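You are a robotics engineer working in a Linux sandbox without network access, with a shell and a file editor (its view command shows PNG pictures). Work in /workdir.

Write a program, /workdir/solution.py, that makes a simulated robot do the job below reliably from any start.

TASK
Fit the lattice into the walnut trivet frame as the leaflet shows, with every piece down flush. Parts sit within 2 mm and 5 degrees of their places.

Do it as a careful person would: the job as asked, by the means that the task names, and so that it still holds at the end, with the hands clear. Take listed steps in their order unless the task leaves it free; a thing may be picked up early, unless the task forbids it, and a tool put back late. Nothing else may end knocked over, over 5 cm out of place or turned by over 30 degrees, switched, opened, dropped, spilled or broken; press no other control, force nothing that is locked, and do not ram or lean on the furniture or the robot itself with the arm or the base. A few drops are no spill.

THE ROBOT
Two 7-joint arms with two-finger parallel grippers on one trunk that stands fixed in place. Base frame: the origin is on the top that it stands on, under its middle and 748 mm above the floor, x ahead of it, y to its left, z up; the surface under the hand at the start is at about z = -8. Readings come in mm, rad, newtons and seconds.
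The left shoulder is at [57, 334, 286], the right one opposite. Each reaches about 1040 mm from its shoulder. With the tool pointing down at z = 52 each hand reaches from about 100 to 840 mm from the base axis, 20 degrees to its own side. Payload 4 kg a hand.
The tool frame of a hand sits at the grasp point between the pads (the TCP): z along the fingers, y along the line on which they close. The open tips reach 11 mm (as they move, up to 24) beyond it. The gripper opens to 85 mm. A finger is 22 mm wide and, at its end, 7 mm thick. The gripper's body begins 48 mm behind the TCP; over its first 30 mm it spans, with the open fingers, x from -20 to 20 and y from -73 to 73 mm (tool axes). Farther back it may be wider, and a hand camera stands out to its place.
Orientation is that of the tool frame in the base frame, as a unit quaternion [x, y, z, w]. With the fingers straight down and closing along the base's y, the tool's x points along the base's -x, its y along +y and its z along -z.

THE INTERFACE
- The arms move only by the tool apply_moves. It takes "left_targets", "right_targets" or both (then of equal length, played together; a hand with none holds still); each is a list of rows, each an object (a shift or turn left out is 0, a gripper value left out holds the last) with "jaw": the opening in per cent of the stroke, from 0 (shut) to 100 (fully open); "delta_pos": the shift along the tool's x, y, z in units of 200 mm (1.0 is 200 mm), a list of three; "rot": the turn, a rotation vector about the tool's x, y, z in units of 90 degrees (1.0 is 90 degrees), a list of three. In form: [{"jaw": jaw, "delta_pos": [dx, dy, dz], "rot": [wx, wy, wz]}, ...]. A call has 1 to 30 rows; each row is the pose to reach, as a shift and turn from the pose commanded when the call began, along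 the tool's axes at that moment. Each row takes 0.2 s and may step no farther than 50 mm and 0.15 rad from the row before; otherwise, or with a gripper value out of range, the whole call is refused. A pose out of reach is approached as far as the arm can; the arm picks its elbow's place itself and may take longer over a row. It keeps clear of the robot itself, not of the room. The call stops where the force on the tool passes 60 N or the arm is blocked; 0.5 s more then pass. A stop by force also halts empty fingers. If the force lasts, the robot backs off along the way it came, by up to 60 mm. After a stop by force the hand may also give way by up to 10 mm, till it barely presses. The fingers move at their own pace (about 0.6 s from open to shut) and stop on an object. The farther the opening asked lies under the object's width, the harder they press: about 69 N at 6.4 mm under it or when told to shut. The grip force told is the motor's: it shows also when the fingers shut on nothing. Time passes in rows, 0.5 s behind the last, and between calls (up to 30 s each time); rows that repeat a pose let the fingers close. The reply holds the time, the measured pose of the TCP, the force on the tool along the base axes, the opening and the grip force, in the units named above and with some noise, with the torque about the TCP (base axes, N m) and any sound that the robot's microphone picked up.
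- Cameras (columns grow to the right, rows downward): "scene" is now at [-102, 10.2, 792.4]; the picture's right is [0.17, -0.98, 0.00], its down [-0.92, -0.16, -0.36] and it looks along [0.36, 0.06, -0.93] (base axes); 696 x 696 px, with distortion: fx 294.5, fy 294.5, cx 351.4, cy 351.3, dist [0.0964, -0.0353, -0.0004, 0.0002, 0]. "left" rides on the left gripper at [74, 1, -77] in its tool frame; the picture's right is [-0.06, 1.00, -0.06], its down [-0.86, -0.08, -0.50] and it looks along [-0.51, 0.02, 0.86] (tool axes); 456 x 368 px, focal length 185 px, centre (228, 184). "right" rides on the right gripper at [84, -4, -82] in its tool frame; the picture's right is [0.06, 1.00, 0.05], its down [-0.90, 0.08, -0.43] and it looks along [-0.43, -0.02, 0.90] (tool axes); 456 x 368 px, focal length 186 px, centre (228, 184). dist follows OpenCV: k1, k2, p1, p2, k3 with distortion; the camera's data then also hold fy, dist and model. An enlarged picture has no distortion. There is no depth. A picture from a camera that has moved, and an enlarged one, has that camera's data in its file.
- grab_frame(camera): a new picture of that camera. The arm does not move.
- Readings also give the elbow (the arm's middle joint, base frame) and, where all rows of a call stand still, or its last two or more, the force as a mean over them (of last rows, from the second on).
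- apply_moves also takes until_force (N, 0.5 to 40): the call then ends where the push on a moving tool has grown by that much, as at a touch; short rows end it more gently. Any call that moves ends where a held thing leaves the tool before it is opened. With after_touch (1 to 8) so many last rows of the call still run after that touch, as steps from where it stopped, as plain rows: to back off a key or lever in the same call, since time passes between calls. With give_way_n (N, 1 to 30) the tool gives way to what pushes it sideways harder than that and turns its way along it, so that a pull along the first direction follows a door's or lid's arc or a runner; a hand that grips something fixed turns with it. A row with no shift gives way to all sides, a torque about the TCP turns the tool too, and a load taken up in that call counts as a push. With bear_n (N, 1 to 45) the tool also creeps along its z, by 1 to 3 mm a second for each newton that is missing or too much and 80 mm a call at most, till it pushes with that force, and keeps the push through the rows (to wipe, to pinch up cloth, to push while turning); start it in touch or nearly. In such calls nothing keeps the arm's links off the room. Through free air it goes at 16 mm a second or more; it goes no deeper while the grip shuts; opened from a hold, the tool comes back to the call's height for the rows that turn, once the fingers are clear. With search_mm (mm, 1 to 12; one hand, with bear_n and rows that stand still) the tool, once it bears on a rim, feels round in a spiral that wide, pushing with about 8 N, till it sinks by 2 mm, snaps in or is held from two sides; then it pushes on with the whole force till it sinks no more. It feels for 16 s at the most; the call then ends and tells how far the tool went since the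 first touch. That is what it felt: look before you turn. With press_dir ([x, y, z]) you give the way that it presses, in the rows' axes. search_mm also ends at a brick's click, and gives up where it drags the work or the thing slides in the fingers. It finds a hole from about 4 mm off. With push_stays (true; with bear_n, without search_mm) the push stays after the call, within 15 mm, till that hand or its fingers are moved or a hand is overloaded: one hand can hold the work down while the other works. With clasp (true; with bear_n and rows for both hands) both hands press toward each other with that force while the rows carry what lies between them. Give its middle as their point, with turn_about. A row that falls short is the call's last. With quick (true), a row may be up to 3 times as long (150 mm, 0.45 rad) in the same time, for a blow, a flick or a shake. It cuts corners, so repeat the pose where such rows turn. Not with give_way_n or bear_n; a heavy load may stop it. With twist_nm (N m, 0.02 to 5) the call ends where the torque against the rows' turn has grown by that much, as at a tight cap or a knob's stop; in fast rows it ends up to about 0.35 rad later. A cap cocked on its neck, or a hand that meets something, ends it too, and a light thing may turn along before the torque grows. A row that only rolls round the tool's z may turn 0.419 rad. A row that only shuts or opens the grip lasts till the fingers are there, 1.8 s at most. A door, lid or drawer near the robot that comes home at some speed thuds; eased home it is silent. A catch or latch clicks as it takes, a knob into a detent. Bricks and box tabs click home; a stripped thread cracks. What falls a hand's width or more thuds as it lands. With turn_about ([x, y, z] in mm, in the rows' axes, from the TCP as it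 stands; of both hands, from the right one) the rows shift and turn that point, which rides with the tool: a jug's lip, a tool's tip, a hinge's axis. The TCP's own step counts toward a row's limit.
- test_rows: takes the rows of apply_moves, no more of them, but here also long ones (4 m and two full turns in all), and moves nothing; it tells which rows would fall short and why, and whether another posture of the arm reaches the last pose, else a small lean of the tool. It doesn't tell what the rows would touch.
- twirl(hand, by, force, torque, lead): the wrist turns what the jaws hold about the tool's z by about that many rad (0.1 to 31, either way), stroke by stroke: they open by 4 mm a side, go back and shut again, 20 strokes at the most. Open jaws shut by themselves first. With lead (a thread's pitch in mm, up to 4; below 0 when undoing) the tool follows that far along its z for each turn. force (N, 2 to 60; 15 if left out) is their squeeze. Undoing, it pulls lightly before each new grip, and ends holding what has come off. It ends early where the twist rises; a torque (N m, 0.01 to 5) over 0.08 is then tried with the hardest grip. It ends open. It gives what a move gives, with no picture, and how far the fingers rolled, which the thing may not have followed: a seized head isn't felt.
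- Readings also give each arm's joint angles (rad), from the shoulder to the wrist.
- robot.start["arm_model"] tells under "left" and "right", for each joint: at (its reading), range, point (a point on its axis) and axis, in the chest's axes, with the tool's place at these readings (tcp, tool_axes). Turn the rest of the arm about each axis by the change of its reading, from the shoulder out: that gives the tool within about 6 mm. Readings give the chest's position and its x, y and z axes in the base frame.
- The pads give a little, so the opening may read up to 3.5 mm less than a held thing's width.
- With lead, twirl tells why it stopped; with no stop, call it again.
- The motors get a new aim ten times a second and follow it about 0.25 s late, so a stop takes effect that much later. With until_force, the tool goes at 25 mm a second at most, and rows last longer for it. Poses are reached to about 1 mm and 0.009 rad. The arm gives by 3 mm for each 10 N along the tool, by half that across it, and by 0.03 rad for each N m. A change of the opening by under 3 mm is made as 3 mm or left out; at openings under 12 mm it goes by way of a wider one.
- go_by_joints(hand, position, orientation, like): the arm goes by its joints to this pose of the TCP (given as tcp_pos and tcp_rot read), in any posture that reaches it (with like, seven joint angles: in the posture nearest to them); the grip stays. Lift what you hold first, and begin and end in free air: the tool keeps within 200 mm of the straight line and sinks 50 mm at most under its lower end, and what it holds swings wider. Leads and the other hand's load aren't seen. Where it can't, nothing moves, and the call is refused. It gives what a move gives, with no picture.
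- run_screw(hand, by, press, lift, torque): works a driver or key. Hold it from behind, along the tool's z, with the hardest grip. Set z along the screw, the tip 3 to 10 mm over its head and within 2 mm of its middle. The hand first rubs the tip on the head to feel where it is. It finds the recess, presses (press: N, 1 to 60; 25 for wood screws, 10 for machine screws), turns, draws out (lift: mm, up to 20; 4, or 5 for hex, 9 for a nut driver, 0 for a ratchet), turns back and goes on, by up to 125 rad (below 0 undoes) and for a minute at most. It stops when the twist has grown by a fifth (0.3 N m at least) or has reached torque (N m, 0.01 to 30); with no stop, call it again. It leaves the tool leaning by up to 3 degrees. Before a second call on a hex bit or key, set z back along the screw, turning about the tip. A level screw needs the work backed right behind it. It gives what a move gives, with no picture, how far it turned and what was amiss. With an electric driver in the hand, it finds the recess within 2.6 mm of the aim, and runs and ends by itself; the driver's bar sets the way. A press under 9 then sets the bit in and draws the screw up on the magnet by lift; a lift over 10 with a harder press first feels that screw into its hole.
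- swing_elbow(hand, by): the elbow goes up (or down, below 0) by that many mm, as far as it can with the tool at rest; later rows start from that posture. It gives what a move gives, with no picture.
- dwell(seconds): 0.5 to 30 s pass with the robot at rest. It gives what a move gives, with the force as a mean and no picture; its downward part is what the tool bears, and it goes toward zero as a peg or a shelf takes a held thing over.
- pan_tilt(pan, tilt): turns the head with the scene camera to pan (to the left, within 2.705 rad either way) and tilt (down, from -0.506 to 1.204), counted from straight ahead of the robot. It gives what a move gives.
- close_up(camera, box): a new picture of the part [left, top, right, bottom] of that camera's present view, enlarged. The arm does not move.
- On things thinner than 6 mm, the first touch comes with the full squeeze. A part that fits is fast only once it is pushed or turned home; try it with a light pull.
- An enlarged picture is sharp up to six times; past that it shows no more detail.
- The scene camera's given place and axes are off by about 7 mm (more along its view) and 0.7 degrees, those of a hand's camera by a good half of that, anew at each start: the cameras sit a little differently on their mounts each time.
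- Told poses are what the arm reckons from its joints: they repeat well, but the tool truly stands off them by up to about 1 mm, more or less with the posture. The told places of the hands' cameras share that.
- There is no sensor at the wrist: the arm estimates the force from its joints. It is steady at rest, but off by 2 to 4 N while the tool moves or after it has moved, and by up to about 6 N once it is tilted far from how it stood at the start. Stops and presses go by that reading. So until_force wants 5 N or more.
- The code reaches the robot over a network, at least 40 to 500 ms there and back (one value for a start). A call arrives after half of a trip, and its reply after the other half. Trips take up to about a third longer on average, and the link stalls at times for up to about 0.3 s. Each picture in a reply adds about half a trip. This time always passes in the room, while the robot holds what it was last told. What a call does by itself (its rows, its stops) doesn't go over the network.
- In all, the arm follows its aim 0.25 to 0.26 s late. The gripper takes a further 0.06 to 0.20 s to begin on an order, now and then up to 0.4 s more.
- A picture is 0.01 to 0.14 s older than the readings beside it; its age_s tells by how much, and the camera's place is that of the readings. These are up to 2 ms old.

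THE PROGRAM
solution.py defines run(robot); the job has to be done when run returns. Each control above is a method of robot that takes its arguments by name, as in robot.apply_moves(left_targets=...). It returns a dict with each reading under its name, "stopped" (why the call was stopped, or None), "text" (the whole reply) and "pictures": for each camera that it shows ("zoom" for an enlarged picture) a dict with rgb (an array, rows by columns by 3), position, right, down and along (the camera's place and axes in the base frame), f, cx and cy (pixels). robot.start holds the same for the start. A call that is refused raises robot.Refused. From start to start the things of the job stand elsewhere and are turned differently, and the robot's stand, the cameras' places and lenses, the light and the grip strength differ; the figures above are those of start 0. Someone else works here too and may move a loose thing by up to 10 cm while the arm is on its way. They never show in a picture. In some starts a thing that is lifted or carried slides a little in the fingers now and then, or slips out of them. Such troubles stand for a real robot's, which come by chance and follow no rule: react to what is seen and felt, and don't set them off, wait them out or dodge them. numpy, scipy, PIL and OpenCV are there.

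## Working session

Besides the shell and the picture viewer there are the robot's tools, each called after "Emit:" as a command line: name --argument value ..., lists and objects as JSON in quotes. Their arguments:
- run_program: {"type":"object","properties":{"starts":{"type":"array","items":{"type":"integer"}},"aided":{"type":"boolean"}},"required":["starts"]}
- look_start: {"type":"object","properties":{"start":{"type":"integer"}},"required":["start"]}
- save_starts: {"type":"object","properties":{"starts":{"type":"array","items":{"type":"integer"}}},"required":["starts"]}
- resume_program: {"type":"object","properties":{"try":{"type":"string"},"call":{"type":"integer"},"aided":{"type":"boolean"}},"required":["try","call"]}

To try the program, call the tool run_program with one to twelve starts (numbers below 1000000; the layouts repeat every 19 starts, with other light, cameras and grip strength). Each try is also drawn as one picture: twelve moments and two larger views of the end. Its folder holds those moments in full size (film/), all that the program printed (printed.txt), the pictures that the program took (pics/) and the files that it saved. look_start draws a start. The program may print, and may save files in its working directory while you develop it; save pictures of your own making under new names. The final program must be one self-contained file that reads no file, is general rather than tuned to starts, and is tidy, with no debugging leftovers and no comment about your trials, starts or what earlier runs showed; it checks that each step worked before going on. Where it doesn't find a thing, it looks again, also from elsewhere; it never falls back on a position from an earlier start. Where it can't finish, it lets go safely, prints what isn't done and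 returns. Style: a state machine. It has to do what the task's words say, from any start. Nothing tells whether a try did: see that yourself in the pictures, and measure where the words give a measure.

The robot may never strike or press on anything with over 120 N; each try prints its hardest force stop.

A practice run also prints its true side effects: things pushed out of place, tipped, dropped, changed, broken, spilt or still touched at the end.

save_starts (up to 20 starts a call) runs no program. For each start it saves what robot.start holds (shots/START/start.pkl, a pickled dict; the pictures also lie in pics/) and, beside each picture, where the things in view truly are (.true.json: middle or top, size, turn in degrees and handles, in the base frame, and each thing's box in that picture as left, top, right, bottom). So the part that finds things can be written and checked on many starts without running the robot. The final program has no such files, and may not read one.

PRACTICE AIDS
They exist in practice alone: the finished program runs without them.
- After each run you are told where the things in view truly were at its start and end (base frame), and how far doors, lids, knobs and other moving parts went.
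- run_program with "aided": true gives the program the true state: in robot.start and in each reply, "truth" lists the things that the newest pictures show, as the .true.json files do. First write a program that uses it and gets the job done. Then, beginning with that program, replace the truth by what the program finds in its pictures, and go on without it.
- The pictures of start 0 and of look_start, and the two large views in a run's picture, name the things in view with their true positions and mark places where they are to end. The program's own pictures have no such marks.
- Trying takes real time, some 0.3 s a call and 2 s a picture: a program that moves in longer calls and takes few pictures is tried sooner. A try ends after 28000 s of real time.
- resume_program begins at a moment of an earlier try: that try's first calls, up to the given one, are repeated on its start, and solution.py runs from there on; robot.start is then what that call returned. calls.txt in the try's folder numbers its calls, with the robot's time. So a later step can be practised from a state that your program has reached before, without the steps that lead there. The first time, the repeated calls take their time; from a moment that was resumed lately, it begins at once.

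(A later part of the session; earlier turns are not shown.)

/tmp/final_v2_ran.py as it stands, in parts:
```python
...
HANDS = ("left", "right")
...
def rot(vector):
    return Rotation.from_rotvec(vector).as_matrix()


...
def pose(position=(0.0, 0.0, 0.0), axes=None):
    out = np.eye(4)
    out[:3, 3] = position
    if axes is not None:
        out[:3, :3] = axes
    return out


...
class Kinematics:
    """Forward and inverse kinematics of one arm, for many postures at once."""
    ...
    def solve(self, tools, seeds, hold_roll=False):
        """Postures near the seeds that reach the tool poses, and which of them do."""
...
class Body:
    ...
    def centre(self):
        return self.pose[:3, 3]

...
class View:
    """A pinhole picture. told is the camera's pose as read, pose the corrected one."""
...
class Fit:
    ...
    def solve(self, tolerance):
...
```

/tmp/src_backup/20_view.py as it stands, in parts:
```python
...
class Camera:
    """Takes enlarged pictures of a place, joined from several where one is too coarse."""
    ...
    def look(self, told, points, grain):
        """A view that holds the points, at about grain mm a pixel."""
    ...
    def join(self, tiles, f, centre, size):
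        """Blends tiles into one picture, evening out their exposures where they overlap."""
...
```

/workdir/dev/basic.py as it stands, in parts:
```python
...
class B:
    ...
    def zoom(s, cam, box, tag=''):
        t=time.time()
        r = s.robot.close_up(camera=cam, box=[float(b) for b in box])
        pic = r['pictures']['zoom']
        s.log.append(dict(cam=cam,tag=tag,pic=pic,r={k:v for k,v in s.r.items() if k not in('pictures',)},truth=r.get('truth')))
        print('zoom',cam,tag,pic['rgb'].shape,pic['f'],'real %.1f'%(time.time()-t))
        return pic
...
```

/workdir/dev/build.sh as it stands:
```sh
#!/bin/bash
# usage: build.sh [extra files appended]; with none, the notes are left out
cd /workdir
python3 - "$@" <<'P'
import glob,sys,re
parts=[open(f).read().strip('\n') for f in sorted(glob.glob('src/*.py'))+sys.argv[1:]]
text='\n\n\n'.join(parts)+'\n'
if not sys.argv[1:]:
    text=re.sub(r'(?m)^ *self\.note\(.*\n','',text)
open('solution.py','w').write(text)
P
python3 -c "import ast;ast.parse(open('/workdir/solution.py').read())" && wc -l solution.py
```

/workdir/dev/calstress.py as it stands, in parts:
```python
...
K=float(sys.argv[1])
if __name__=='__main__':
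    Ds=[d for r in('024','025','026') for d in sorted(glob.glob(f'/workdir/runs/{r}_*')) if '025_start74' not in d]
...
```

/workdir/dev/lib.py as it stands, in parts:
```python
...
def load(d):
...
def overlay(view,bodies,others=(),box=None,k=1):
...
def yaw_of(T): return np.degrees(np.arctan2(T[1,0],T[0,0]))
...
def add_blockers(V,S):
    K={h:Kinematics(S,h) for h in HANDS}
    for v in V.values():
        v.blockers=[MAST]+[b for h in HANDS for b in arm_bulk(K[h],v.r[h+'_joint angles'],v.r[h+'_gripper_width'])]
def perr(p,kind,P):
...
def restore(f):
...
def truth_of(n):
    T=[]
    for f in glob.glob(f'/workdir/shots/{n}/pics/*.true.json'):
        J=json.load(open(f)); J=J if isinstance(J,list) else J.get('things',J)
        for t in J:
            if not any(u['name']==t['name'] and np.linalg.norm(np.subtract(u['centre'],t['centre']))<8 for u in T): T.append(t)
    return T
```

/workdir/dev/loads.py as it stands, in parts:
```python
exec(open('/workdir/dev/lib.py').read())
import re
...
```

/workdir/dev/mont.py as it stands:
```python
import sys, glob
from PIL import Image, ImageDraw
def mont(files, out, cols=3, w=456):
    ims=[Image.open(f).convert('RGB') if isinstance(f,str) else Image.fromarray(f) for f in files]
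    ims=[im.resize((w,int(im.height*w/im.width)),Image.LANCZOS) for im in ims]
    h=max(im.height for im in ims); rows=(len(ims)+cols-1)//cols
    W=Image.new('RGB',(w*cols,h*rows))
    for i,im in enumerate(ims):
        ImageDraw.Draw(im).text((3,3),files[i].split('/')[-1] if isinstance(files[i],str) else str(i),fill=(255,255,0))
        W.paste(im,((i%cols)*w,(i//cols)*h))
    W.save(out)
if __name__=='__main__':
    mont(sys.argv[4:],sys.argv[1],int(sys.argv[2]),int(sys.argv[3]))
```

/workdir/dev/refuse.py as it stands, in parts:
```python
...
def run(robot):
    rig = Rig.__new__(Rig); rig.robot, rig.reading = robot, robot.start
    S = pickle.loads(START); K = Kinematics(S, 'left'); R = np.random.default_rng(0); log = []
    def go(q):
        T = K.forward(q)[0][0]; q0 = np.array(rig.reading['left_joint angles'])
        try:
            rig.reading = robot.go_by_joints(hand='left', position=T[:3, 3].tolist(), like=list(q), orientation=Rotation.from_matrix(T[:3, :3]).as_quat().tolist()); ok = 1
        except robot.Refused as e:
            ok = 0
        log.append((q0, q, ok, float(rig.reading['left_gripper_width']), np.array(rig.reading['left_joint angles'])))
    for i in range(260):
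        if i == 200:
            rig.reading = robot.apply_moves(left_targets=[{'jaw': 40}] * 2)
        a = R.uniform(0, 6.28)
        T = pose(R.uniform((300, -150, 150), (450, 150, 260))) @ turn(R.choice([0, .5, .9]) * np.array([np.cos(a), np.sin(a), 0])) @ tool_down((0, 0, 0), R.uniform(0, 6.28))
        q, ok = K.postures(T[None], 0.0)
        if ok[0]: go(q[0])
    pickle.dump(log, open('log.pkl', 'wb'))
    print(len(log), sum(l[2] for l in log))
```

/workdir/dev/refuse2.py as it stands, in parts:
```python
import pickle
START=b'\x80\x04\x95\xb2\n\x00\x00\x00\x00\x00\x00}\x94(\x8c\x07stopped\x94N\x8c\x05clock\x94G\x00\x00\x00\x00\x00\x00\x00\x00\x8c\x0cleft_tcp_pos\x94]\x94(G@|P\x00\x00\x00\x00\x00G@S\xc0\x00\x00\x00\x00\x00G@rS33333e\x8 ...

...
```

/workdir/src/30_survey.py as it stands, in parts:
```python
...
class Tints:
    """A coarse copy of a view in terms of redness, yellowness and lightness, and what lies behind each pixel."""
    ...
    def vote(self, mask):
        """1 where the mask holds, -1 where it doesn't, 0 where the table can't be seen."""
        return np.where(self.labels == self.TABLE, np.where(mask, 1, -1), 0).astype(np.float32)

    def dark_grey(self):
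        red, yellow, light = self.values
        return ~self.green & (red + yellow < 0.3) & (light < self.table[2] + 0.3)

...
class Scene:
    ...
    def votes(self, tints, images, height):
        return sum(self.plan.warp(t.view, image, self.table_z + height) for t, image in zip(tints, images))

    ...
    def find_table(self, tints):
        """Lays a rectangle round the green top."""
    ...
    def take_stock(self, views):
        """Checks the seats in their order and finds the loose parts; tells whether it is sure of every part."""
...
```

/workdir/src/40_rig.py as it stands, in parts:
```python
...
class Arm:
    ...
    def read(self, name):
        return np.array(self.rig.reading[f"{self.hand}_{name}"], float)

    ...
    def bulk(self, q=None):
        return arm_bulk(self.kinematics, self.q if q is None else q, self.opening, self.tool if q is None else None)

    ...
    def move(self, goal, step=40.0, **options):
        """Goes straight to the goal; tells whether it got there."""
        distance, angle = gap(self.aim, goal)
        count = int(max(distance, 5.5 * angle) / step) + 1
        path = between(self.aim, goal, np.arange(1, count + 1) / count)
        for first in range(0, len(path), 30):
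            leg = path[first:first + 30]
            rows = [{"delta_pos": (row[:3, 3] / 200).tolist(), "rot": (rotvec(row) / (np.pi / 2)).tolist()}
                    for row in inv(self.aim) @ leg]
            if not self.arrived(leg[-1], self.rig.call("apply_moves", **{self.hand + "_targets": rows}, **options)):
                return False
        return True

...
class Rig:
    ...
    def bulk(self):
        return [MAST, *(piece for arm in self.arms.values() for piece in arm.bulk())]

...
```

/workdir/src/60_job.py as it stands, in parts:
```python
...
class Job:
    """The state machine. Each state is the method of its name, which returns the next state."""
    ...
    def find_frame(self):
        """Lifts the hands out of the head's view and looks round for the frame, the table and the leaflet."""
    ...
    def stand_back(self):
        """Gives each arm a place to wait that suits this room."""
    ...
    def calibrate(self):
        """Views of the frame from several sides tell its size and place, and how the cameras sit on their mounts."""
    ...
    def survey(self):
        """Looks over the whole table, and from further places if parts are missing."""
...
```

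View /workdir/runs/037_start70026/film.png

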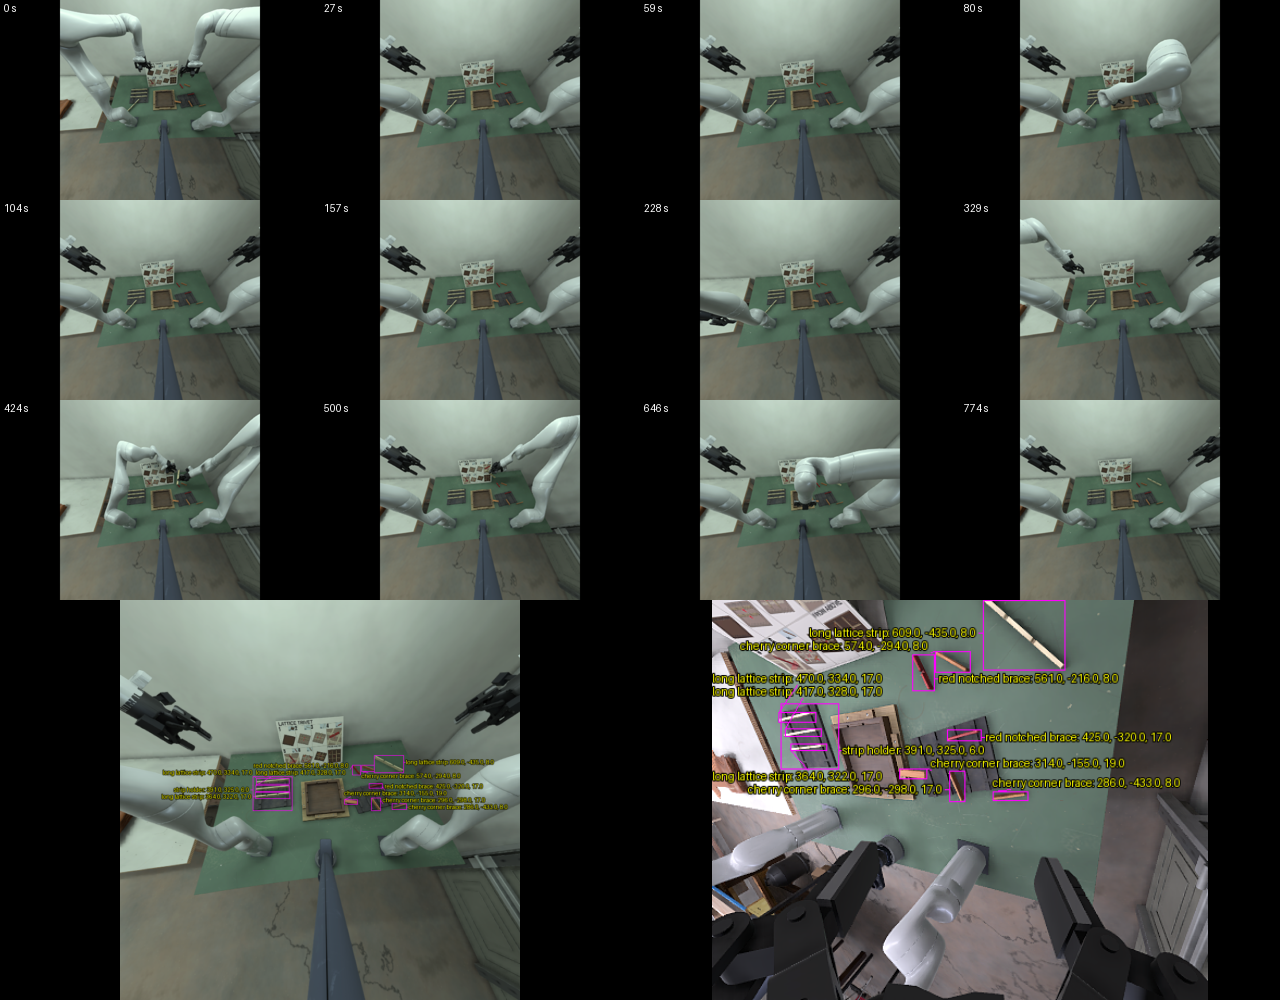

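```bash
cd /workdir && dev/build.sh dev/trace.py; ls runs/037_start70026 runs/037_start70026/pics | head -40
```

```text
2171 solution.py
runs/037_start70026:
calls.txt
film
film.png
pics
printed.txt
solution.py

runs/037_start70026/pics:
000_left.json
000_left.png
000_right.json
000_right.png
000_scene.json
000_scene.png
004_scene.json
004_scene.png
005_zoom.json
005_zoom.png
006_zoom.json
006_zoom.png
007_zoom.json
007_zoom.png
008_zoom.json
008_zoom.png
009_zoom.json
009_zoom.png
010_zoom.json
010_zoom.png
011_zoom.json
011_zoom.png
012_zoom.json
012_zoom.png
013_zoom.json
013_zoom.png
014_zoom.json
014_zoom.png
015_zoom.json
015_zoom.png
016_zoom.json
```

Emit:
run_program --starts '[70026]' --aided false

```text
start 70026: the program ran to its end; ended at 738 s after 661 calls; force stops 0; side effects: none; picture: runs/038_start70026/film.png
truly, at the start (base frame, mm): long lattice strip middle [243.0, 368.0, 14.0], turned -34.0 degrees; long lattice strip middle [364.0, 322.0, 17.0], turned 97.0 degrees; long lattice strip middle [417.0, 328.0, 17.0], turned 97.0 degrees; long lattice strip middle [470.0, 334.0, 17.0], turned 97.0 degrees; cherry corner brace middle [286.0, -433.0, 8.0], turned 107.0 degrees; cherry corner brace middle [296.0, -298.0, 17.0], turned 24.0 degrees; cherry corner brace middle [314.0, -155.0, 19.0], turned -93.0 degrees; cherry corner brace middle [574.0, -294.0, 8.0], turned -119.0 degrees; red notched brace middle [561.0, -216.0, 8.0], turned 28.0 degrees; red notched brace middle [425.0, -320.0, 17.0], turned -75.0 degrees; trivet leaflet middle [651.0, 47.0, 122.0], turned -81.0 degrees; strip holder middle [391.0, 325.0, 6.0], turned -83.0 degrees; brace holder middle [354.0, -282.0, 6.0], turned -75.0 degrees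; walnut trivet frame middle [347.0, 7.0, 23.0], turned -84.0 degrees
truly, at the end (base frame, mm): 
The far lower strip is in.
The near lower strip is in.
The left upper strip is in.
The right upper strip is in.
The lower red brace is in.
The upper red brace is in.
The far left corner brace is in.
The far right corner brace is in.
The near left corner brace is in.
The near right corner brace is in.
Done: every piece is in and down flush.
```

```bash
cd /workdir && head -40 runs/038_start70026/o.txt | cut -c1-220; grep -A8 SURVEY runs/038_start70026/o.txt | cut -c1-200 | tail -20; head -70 runs/037_start70026/calls.txt | cut -c1-150; cat runs/037_start70026/pics/010_zoom.json; ls runs/037_start70026/pics | wc -l; cat src/20_view.py
```

```text
FIND_FRAME t=0
  000 first 0.78 <351.1 1.5 -5.3|0.0 0.0 -84.3> [639.68 437.32] <569.1 11.9 -5.3|-0.0 0.0 -80.4> F [ 1. -2. -0.] w 85.2
STAND_BACK t=4
  001 rest [-0.72  0.13 -0.    1.46 -0.35  1.78  0.59] <353.3 447.7 415.0|156.1 7.5 2.7> F [ 1. -2. -0.] w 85.2
  002 rest [-0.73  0.34 -0.    1.17 -0.34  1.86  0.56] <412.3 -508.0 416.4|-156.3 8.4 -1.0> F [ 1. -2. -0.] w 85.2
CALIBRATE t=27
  003 cal [0.79 0.82 0.8  0.89 0.85 0.89 0.9  0.86 0.9 ] 1.06 <347.5 6.7 35.7|0.0 -0.0 -84.5> F [-2. -0.  0.] w 85.2
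SURVEY t=92
  004 survey [0.8  0.83 0.81] 10 F [-2. -0.  0.] w 85.2
  parts s[471 334  17] c[ 286 -433    8] s[244 367  14] r[ 561 -216    8] r[ 425 -321   17] c[ 296 -298   17] s[365 322  17] s[418 328  17] c[ 575 -294    8] c[ 314 -156   19]
  cpu 9
CHOOSE t=92
  -> far lower strip left [365. 322.  17.] cost 0.3 off 0 lean -0 w 6 open 20
PICK t=92
  006 pre 0.86 <0.2 -0.5 -0.1|-0.8 -0.1 0.0> F [ 0. -0.  1.] w 20.0
  007 at <0.1 0.6 -0.1|0.0 -0.2 0.3> F [-0.  0.  1.] w 20.0
INSPECT t=139
  008 load 0.80 1 5.61 <0.1 -0.3 0.1|-0.1 0.0 -0.1> F [-1.  0. -0.] w 6.4
INSERT t=139
  009 frame [0.87 0.75 0.76] <0.2 0.2 0.3|0.1 0.0 -0.0> F [0. 1. 1.] w 6.4
  010 load 0.87 1 7.18 <-0.3 -0.0 -0.3|-0.2 -0.2 -0.2> F [0. 1. 1.] w 6.4
  011 down True <-0.0 0.0 -0.5|0.0 0.0 0.0> <-0.1 0.2 -0.7|0.2 0.2 -0.1> F [0. 1. 0.] w 6.4
PRESS t=154
  012 press <-0.2 -0.4 -0.5|-0.0 0.0 -0.0> F [-1. -1.  1.] w 12.7
  013 press <-0.1 -0.9 -0.5|-0.0 0.0 -0.0> F [-1.  0.  2.] w 12.7
  014 press <0.0 -1.5 -0.3|0.4 0.1 -0.1> F [-0.  3. 12.] w 13.3
  015 frame [0.77 0.71] <0.2 0.1 0.2|0.1 -0.0 0.0> F [-0.  0. -0.] w 12.7
  016 seated 0.94 0.00 <-0.1 -0.3 0.0|0.2 0.0 0.0> F [-0.  0. -0.] w 12.7
CHOOSE t=174
  -> near lower strip right [244. 367.  14.] cost 0.2 off 0 lean 0 w 6 open 20
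PICK t=174
  017 pre 0.86 <0.7 0.2 -0.2|-0.4 0.2 -0.0> F [-0.  0.  2.] w 19.6
  018 at <0.1 -0.5 0.3|-0.2 0.0 0.1> F [-2. -1. -0.] w 19.6
INSPECT t=205
  019 load 0.85 1 7.20 <-0.1 -0.1 1.2|-0.4 -0.2 -0.1> F [-2. -3. -1.] w 6.4
INSERT t=205
  020 frame [0.87 0.71 0.73] <0.0 -0.3 0.2|-0.1 -0.1 -0.0> F [-1. -1.  2.] w 6.4
  021 load 0.86 1 7.98 <0.3 -0.2 -0.8|-0.4 -0.2 -0.0> F [-1. -1.  2.] w 6.4
  022 down True <-0.0 -0.0 -0.5|0.0 0.0 0.0> <0.4 0.1 -0.2|-0.2 0.4 -0.1> F [-2. -2.  1.] w 6.4
PRESS t=223
SURVEY t=92
  004 survey [0.8  0.83 0.81] 10 F [-2. -0.  0.] w 85.2
  parts s[471 334  17] c[ 286 -433    8] s[244 367  14] r[ 561 -216    8] r[ 425 -321   17] c[ 296 -298   17] s[365 322  17] s[418 328  17] c[ 575 -294    8] c[ 314 -156   19]
  cpu 9
CHOOSE t=92
  -> far lower strip left [365. 322.  17.] cost 0.3 off 0 lean -0 w 6 open 20
PICK t=92
  006 pre 0.86 <0.2 -0.5 -0.1|-0.8 -0.1 0.0> F [ 0. -0.  1.] w 20.0
  007 at <0.1 0.6 -0.1|0.0 -0.2 0.3> F [-0.  0.  1.] w 20.0
--
SURVEY t=686
  116 survey [0.8  0.83 0.81] 0 F [-2.  1.  1.] w 84.8
  parts 
  cpu 28
CHOOSE t=695
FINISH t=695
1 1.5 s apply_moves
2 3.0 s apply_moves
3 4.2 s pan_tilt
4 4.4 s grab_frame
5 4.7 s close_up
6 5.0 s close_up
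7 5.3 s close_up
8 5.6 s close_up
9 5.9 s close_up
10 6.2 s close_up
11 6.5 s close_up
12 6.8 s close_up
13 7.1 s close_up
14 7.4 s close_up
15 7.8 s close_up
16 8.2 s close_up
17 20.0 s go_by_joints
18 26.8 s go_by_joints
19 31.5 s go_by_joints
20 31.7 s close_up
21 32.0 s close_up
22 32.2 s close_up
23 32.5 s close_up
24 32.8 s close_up
25 33.0 s close_up
26 40.6 s go_by_joints
27 40.8 s close_up
28 41.0 s close_up
29 41.3 s close_up
30 41.6 s close_up
31 41.9 s close_up
32 42.2 s close_up
33 47.3 s go_by_joints
34 47.4 s close_up
35 47.7 s close_up
36 48.0 s close_up
37 48.3 s close_up
38 48.6 s close_up
39 48.9 s close_up
40 49.1 s close_up
41 49.5 s close_up
42 49.8 s close_up
43 59.0 s go_by_joints
44 63.7 s go_by_joints
45 63.9 s close_up
46 64.2 s close_up
47 64.5 s close_up
48 64.8 s close_up
49 65.1 s close_up
50 65.4 s close_up
51 65.7 s close_up
52 66.0 s close_up
53 66.2 s close_up
54 73.7 s go_by_joints
55 73.9 s close_up
56 74.2 s close_up
57 74.5 s close_up
58 74.8 s close_up
59 75.0 s close_up
60 75.3 s close_up
61 80.4 s go_by_joints
62 80.6 s close_up
63 80.9 s close_up
64 81.2 s close_up
65 81.5 s close_up
66 81.8 s close_up
67 82.0 s close_up
68 82.3 s close_up
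69 82.6 s close_up
70 82.9 s close_up
{"position": [-93.2, -0.0, 798.6], "right": [-0.0009, -1.0, 0.0], "down": [-0.8914, 0.0008, -0.4531], "along": [0.4531, -0.0004, -0.8914], "f": 909.3, "cx": 702.0, "cy": -469.9, "age_s": 0.044}694
# ---------------------------------------------------------------- pictures

@dataclass(eq=False)
class View:
    """A pinhole picture. told is the camera's pose as read, pose the corrected one."""
    camera: str
    told: np.ndarray
    pose: np.ndarray
    f: float
    centre: np.ndarray
    rgb: np.ndarray
    blockers: list = field(default_factory=list)

    def project(self, points):
        """Pixels and depths."""
        local = (np.asarray(points) - self.pose[:3, 3]) @ self.pose[:3, :3]
        depth = np.maximum(local[..., 2], 1.0)
        return self.f * local[..., :2] / depth[..., None] + self.centre, depth

    def on_level(self, pixels, z):
        """Where the pixels' rays meet the height z."""
        flat = (np.asarray(pixels, float) - self.centre) / self.f
        rays = flat @ self.pose[:3, :2].T + self.pose[:3, 2]
        return self.pose[:3, 3] + rays * ((z - self.pose[2, 3]) / np.minimum(rays[..., 2], -1e-3))[..., None]

    def shows(self, pixels, margin=3):
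        return ((pixels >= margin) & (pixels < np.array(self.rgb.shape[1::-1]) - 1 - margin)).all(-1)


class Camera:
    """Takes enlarged pictures of a place, joined from several where one is too coarse."""

    MAX_ZOOM = 6.0

    def __init__(self, robot, name):
        picture = robot.start["pictures"][name]
        self.robot, self.name = robot, name
        self.size = np.array(picture["rgb"].shape[1::-1], float)
        self.f, self.centre = picture["f"], np.array([picture["cx"], picture["cy"]])
        self.radial = picture.get("dist", (0, 0))[:2]
        self.correction = np.eye(4)

    @staticmethod
    def pose_of(picture):
        axes = np.array([picture["right"], picture["down"], picture["along"]]).T
        return pose(picture["position"], Rotation.from_matrix(axes).as_matrix())

    @staticmethod
    def centre_of(picture):
        return np.array([picture["cx"], picture["cy"]]) - 0.5

    def pixels(self, flat):
        r2 = np.minimum((flat ** 2).sum(-1, keepdims=True), 2.0)
        return self.f * flat * (1 + self.radial[0] * r2 + self.radial[1] * r2 ** 2) + self.centre

    def tile(self, low, high):
        corners = self.pixels(np.array(list(itertools.product(*zip(low, high)))))
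        box = np.clip([corners.min(0), corners.max(0)], 0, self.size)
        return self.robot.close_up(camera=self.name, box=box.ravel().tolist())["pictures"]["zoom"]

    def look(self, told, points, grain):
        """A view that holds the points, at about grain mm a pixel."""
        local = apply(inv(told @ self.correction), points)
        depth = np.maximum(local[:, 2], 30.0)
        flat = local[:, :2] / depth[:, None]
        first, last = -self.centre / self.f, (self.size - self.centre) / self.f
        least = self.size / self.f / self.MAX_ZOOM
        low, high = np.clip(flat.min(0), first, last), np.clip(flat.max(0), first, last)
        span = np.maximum(high - low, least)
        low = np.clip((low + high - span) / 2, first, last - span)
        f = min(np.median(depth) / grain, self.MAX_ZOOM * self.f)
        count = np.maximum(np.round(span * f / self.size + 0.2), 1).astype(int)
        step, lap = span / count, 0.02 * (count.max() > 1)
        tiles = [self.tile(low + step * (np.array(i) - lap), low + step * (np.array(i) + 1 + lap))
                 for i in np.ndindex(*count)]
        rgb, f, centre = tiles[0]["rgb"], tiles[0]["f"], self.centre_of(tiles[0])
        if len(tiles) > 1:
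            centre = -low * f - 3
            rgb = self.join(tiles, f, centre, (span * f).astype(int) - 6)
        told = self.pose_of(tiles[0])
        return View(self.name, told, told @ self.correction, f, centre, np.ascontiguousarray(rgb, np.uint8))

    def join(self, tiles, f, centre, size):
        """Blends tiles into one picture, evening out their exposures where they overlap."""
        total = np.zeros((size[1], size[0], 3), np.float32)
        weight = np.zeros((size[1], size[0], 1), np.float32)
        for tile in tiles:
            k = f / tile["f"]
            origin = centre - k * self.centre_of(tile)
            low = np.maximum(np.ceil(origin), 0).astype(int)
            high = np.minimum(origin + k * (self.size - 1) + 1, size).astype(int)
            rgb = cv2.warpAffine(np.float32(tile["rgb"]), np.c_[k * np.eye(2), origin - low], tuple(high - low),
                                 flags=cv2.INTER_CUBIC, borderMode=cv2.BORDER_REPLICATE)
            area = np.s_[low[1]:high[1], low[0]:high[0]]
            shared = weight[area][..., 0] > 0
            if shared.any():
                before = total[area][shared] / weight[area][shared]
                rgb *= np.clip(np.median((before + 1) / (np.abs(rgb[shared]) + 1), axis=0), 0.6, 1.6)
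            ramps = [np.minimum(np.arange(n) + 1, n - np.arange(n)).clip(0, 30) for n in rgb.shape[:2]]
            feather = np.float32(np.outer(*ramps))[..., None]
            total[area] += rgb * feather
            weight[area] += feather
        total /= np.maximum(weight, 1e-6)
        return np.clip(total * min(1.0, 255 / max(np.percentile(total[::8, ::8], 99.8), 1)), 0, 255)
```

```bash
cd /workdir && cat > dev/replay.py <<'P'
exec(open('/workdir/dev/lib.py').read())
class Replay:
    class Refused(Exception): pass
    def __init__(s,d,start):
        s.d=d; s.start=start; s.r=dict(start); s.K={h:Kinematics(start,h) for h in HANDS}
        s.files=iter(sorted(f for f in glob.glob(d+'/pics/*.json') if not f.endswith('true.json') and not os.path.basename(f).startswith('000')))
    def pic(s):
        f=next(s.files); s.last=f; p=json.load(open(f)); p['rgb']=cv2.imread(f[:-4]+'png')[...,::-1].copy(); return p
    def close_up(s,camera,box): return dict(pictures=dict(zoom=s.pic()))
    def grab_frame(s,camera): return dict(pictures={camera:s.pic()})
    def pan_tilt(s,**k): return dict(s.r,stopped=None)
    def put(s,h,T,q):
        s.r=dict(s.r,stopped=None); s.r[h+'_tcp_pos']=T[:3,3]; s.r[h+'_tcp_rot']=Rotation.from_matrix(T[:3,:3]).as_quat(); s.r[h+'_joint angles']=q; return s.r
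    def go_by_joints(s,hand,position,orientation,like): return s.put(hand,pose(position,Rotation.from_quat(orientation).as_matrix()),np.array(like))
    def apply_moves(s,**k):
        h='left' if 'left_targets' in k else 'right'; row=k[h+'_targets'][-1]
        T=pose(s.r[h+'_tcp_pos'],Rotation.from_quat(s.r[h+'_tcp_rot']).as_matrix())@pose(200*np.array(row.get('delta_pos',(0,0,0))),rot(np.pi/2*np.array(row.get('rot',(0,0,0)))))
        return s.put(h,T,s.K[h].solve(T[None],np.array(s.r[h+'_joint angles'])[None])[0][0])
if __name__=='__main__':
    R=Replay('/workdir/runs/037_start70026',pickle.load(open('/workdir/runs/038_start70026/start.pkl','rb')))
    job=Job(R); job.note=lambda tag,fit,*a: print(tag,[x for x in a if np.ndim(x)<2],R.last[-14:])
    job.find_frame(); job.stand_back(); job.calibrate()
    class Stop(Exception): pass
    def ts(views):
        global V; V=views; raise Stop
    job.scene.take_stock=ts
    try: job.survey()
    except Stop: pass
    sc=job.scene; del sc.take_stock
    print([(sc.kit.holders.index(h.shape),h.centre,yaw_of(h.pose)) for h in sc.holders], sc.leaflet.centre, yaw_of(sc.leaflet.pose), sc.table.pose[:3,3], yaw_of(sc.table.pose), sc.table.half)
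    pickle.dump(dict(scale=sc.kit.scale,frame=sc.frame.pose,views=[(v.camera,v.told,v.pose,v.f,v.centre,v.rgb) for v in V],reading={k:v for k,v in job.rig.reading.items() if k!='pictures'}),open('/tmp/f.pkl','wb'))
    mont([overlay(v,[*sc.holders,sc.leaflet,sc.jig]) for v in V],'/tmp/m.png',2,950)
    print(sc.take_stock(V),[(p.kind,p.centre.round()) for p in sc.loose])
P
python3 dev/replay.py
```

```text
first [0.7828920826157874, array([639.82, 437.43])] /016_zoom.json
rest [array([-0.72,  0.13, -0.  ,  1.46, -0.35,  1.78,  0.59])] /016_zoom.json
rest [array([-0.73,  0.34, -0.  ,  1.17, -0.34,  1.86,  0.56])] /016_zoom.jsonTraceback (most recent call last):
  File "/workdir/dev/replay.py", line 22, in <module>
    job.find_frame(); job.stand_back(); job.calibrate()
                                        ~~~~~~~~~~~~~^^
  File "/workdir/src/60_job.py", line 209, in calibrate
    views = [eye.look(jig.corners(30), 0.6) for eye in (self.rig, *self.arms)] + views
             ~~~~~~~~^^^^^^^^^^^^^^^^^^^^^^
  File "/workdir/src/40_rig.py", line 90, in look
    return replace(self.camera.look(self.tool @ self.mount, points, grain), blockers=self.rig.bulk())
                   ~~~~~~~~~~~~~~~~^^^^^^^^^^^^^^^^^^^^^^^^^^^^^^^^^^^^^^^
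  File "/workdir/src/20_view.py", line 79, in look
    rgb = self.join(tiles, f, centre, (span * f).astype(int) - 6)
  File "/workdir/src/20_view.py", line 101, in join
    total[area] += rgb * feather
ValueError: operands could not be broadcast together with shapes (326,158,3) (368,456,3) (326,158,3) 
```

```bash
cd /workdir && for r in 037 038; do python3 - $r <<'P'
import sys,glob,json,itertools,numpy as np
fs=sorted(glob.glob(f'/workdir/runs/{sys.argv[1]}_start70026/pics/*zoom.json'))[:150]
G=[]
for f in fs:
    p=json.load(open(f))
    if G and np.linalg.norm(np.subtract(G[-1][0][1]['position'],p['position']))<2: G[-1].append((f,p))
    else: G.append([(f,p)])
print(sys.argv[1]); [print(' ',g[0][0][-13:-10],len(g),g[0][1]['position'],round(g[0][1]['f'])) for g in G]
P
done; sed -n 70,150p runs/037_start70026/calls.txt | grep -v close_up
```

```text
037
  005 12 [-93.2, -0.0, 798.6] 926
  022 6 [317.3, -43.5, 264.5] 530
  031 6 [469.2, 61.6, 227.7] 623
  039 9 [285.0, -26.0, 261.9] 657
  051 9 [317.4, 44.7, 265.3] 664
  063 6 [468.9, -58.3, 227.3] 603
  071 9 [284.5, 28.3, 261.2] 653
  082 1 [-93.2, -0.0, 798.6] 1500
  083 4 [430.5, 490.0, 489.6] 1102
  087 4 [490.4, -549.7, 490.5] 1172
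  091 8 [-93.2, -0.0, 798.6] 1163
  100 20 [430.5, 490.0, 489.6] 986
  121 25 [490.4, -549.7, 490.5] 965
  149 9 [347.9, 6.8, 435.1] 682
  161 9 [170.8, 0.4, 400.2] 660
  175 9 [199.4, -13.8, 397.4] 594
  187 4 [102.1, 435.3, 397.6] 635
038
  005 12 [-93.2, 0.2, 798.6] 926
  022 6 [317.9, -43.7, 264.8] 532
  031 6 [468.4, 62.7, 227.0] 624
  039 9 [285.2, -25.4, 261.1] 656
  051 9 [317.4, 44.1, 265.3] 663
  063 6 [468.3, -58.6, 227.1] 600
  071 9 [285.1, 28.4, 261.4] 652
  082 1 [-93.2, 0.2, 798.6] 1500
  083 4 [430.4, 490.0, 489.7] 1104
  087 4 [490.3, -550.5, 489.6] 1176
  091 8 [-93.2, 0.2, 798.6] 1166
  100 20 [430.4, 490.0, 489.6] 983
  121 25 [490.3, -550.5, 489.6] 971
  150 2 [376.0, 241.1, 185.1] 523
  152 1 [-93.2, 0.2, 798.6] 1475
  158 3 [375.7, 240.6, 184.5] 436
  161 1 [-93.2, 0.2, 798.6] 1473
  162 1 [490.3, -550.4, 489.6] 1191
  166 6 [390.0, -71.4, 167.6] 500
  172 1 [-93.2, 0.2, 798.6] 1500
  173 1 [490.3, -550.4, 489.6] 917
  192 4 [386.1, -138.0, 196.8] 556
  196 1 [-93.2, 0.2, 798.6] 1500
  204 3 [163.2, 412.2, 175.8] 748
  207 1 [-93.2, 0.2, 798.6] 1466
  212 3 [166.8, 412.1, 175.6] 382
  215 1 [-93.2, 0.2, 798.6] 1462
  216 1 [429.5, 490.0, 490.0] 739
  220 1 [308.3, 85.0, 165.8] 584
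71 92.1 s go_by_joints
134 148.5 s go_by_joints
144 157.1 s go_by_joints
145 165.0 s go_by_joints
```

```bash
cd /workdir && python3 - <<'P'
s=open('dev/replay.py').read()
s=s.replace("class Replay:\n","""import inspect,textwrap
_src=open('/workdir/src/20_view.py').read()
_i=_src.index('    def look(');_j=_src.index('    def join(')
_l=_src[_i:_j]; _a=_l.index('        tiles = ['); _b=_l.index('        rgb, f, centre =')
exec(textwrap.dedent(_l[:_a]+'        tiles = self.robot.group(told)\\n'+_l[_b:])); Camera.look=look
class Replay:
    def group(s,told):
        g=[s.pic()]
        while True:
            f=next(s.files); s.files=itertools.chain([f],s.files)
            if np.linalg.norm(np.subtract(json.load(open(f))['position'],g[0]['position']))>2: break
            g.append(s.pic())
        print('   group',s.last[-13:-10],len(g),g[0]['position'],told[:3,3].round()); return g
""")
open('dev/replay.py','w').write(s)
P
python3 dev/replay.py
```

```text
   group 016 12 [-93.2, -0.0, 798.6] [-93.  -0. 799.]
first [0.7828920826157874, array([639.82, 437.43])] /016_zoom.json
rest [array([-0.72,  0.13, -0.  ,  1.46, -0.35,  1.78,  0.59])] /016_zoom.json
rest [array([-0.73,  0.34, -0.  ,  1.17, -0.34,  1.86,  0.56])] /016_zoom.json
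   group 028 6 [317.3, -43.5, 264.5] [318. -43. 265.]
   group 036 6 [469.2, 61.6, 227.7] [469.  62. 227.]
   group 047 9 [285.0, -26.0, 261.9] [285. -25. 261.]
   group 060 9 [317.4, 44.7, 265.3] [318.  44. 265.]
   group 068 6 [468.9, -58.3, 227.3] [469. -58. 227.]
   group 079 9 [284.5, 28.3, 261.2] [284.  28. 261.]
   group 082 1 [-93.2, -0.0, 798.6] [-93.  -0. 799.]
   group 086 4 [430.5, 490.0, 489.6] [430. 490. 490.]
   group 090 4 [490.4, -549.7, 490.5] [ 490. -550.  490.]
cal [array([0.79, 0.81, 0.81, 0.89, 0.83, 0.89, 0.9 , 0.85, 0.89]), np.float64(1.0635515876631245)] /090_zoom.json
   group 099 8 [-93.2, -0.0, 798.6] [-93.  -0. 799.]
   group 120 20 [430.5, 490.0, 489.6] [430. 490. 490.]
   group 146 25 [490.4, -549.7, 490.5] [ 490. -550.  490.]
[(1, array([ 354.43, -282.43,   -3.02]), np.float64(104.95237255296645)), (0, array([391.49, 324.74,  -2.98]), np.float64(96.56358594584715))] [482.46  32.17  -1.1 ] 95.65887744157652 [353.24   7.13  -2.96] 95.60927438735962 [630.07 430.22]
False []
```

View /tmp/m.png

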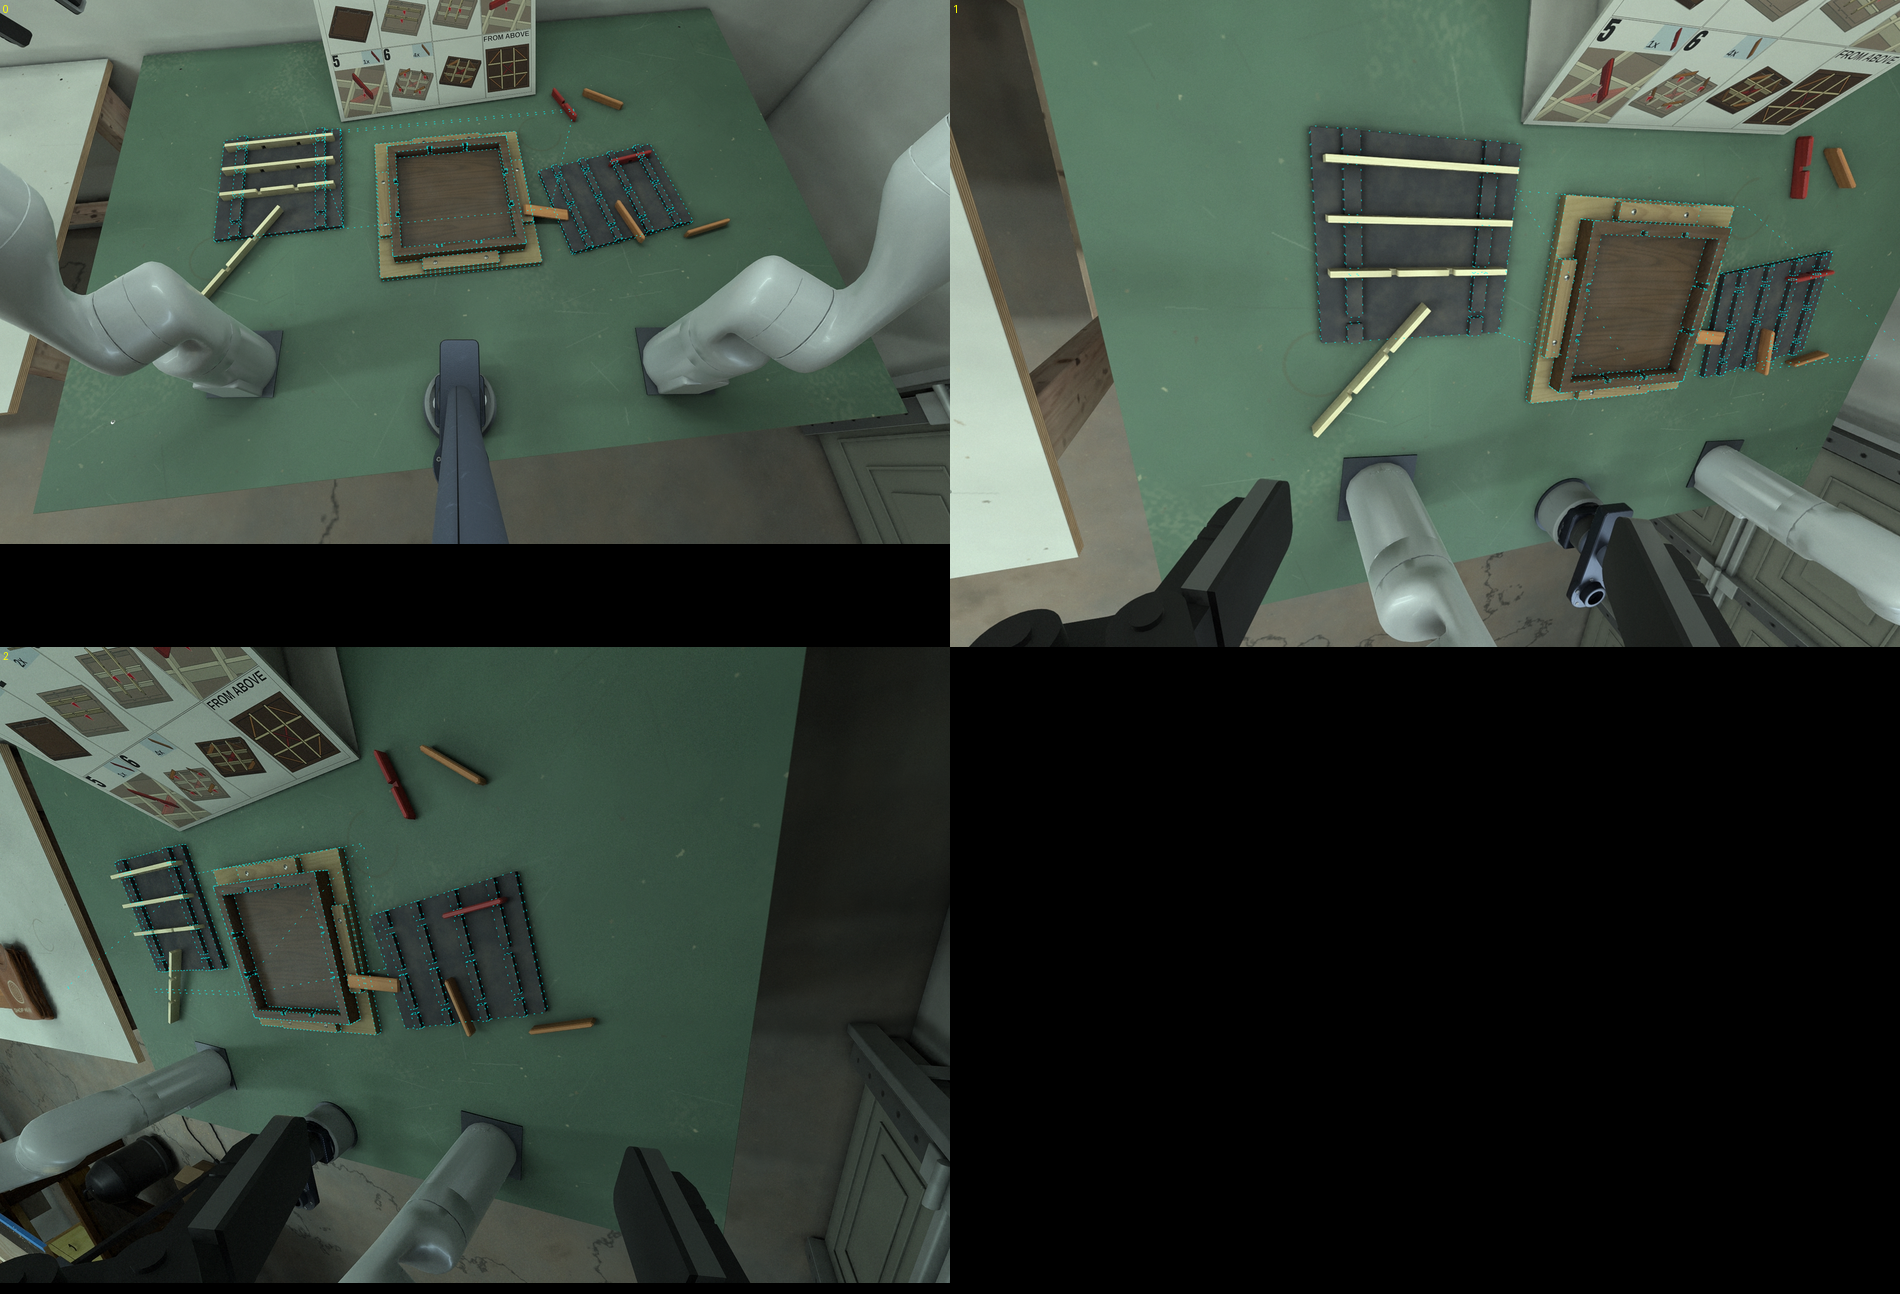

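```bash
cd /workdir && cat > /tmp/d1.py <<'P'
exec(open('/workdir/dev/lib.py').read())
job,D=restore('/workdir/runs/038_start70026/n004_survey.pkl')
F=pickle.load(open('/tmp/f.pkl','rb')); job.rig.reading=F['reading']
V=[View(*v,job.rig.bulk()) for v in F['views']]
sc=job.scene; ims=[]
for views in (V,D['VF']):
    tints=[Tints(v,sc.jig,sc.table) for v in views]; sc.find_table(tints)
    print([t.table for t in tints])
    paper=[t.vote(~t.green & ~(t.dark_grey() & (t.values[0] < 0.12))) for t in tints]
    image=np.clip(sc.votes(tints,paper,0),-1,1)*sc.table_area
    broad=cv2.erode(np.uint8(image>0.5),np.ones((21,21),np.uint8))>0
    g=lambda a:np.uint8(np.dstack([a*127+127]*3))
    im=g(image); im[broad]=(255,0,0)
    ims+=[*map(g,paper),im]
mont(ims,'/tmp/m.png',4,480)
P
python3 /tmp/d1.py
```

```text
[array([-0.3 ,  0.2 ,  4.35], dtype=float32), array([-0.29,  0.19,  4.54], dtype=float32), array([-0.34,  0.19,  4.08], dtype=float32)]
[array([-0.3 ,  0.2 ,  4.35], dtype=float32), array([-0.29,  0.19,  4.53], dtype=float32), array([-0.34,  0.19,  4.09], dtype=float32)]
```

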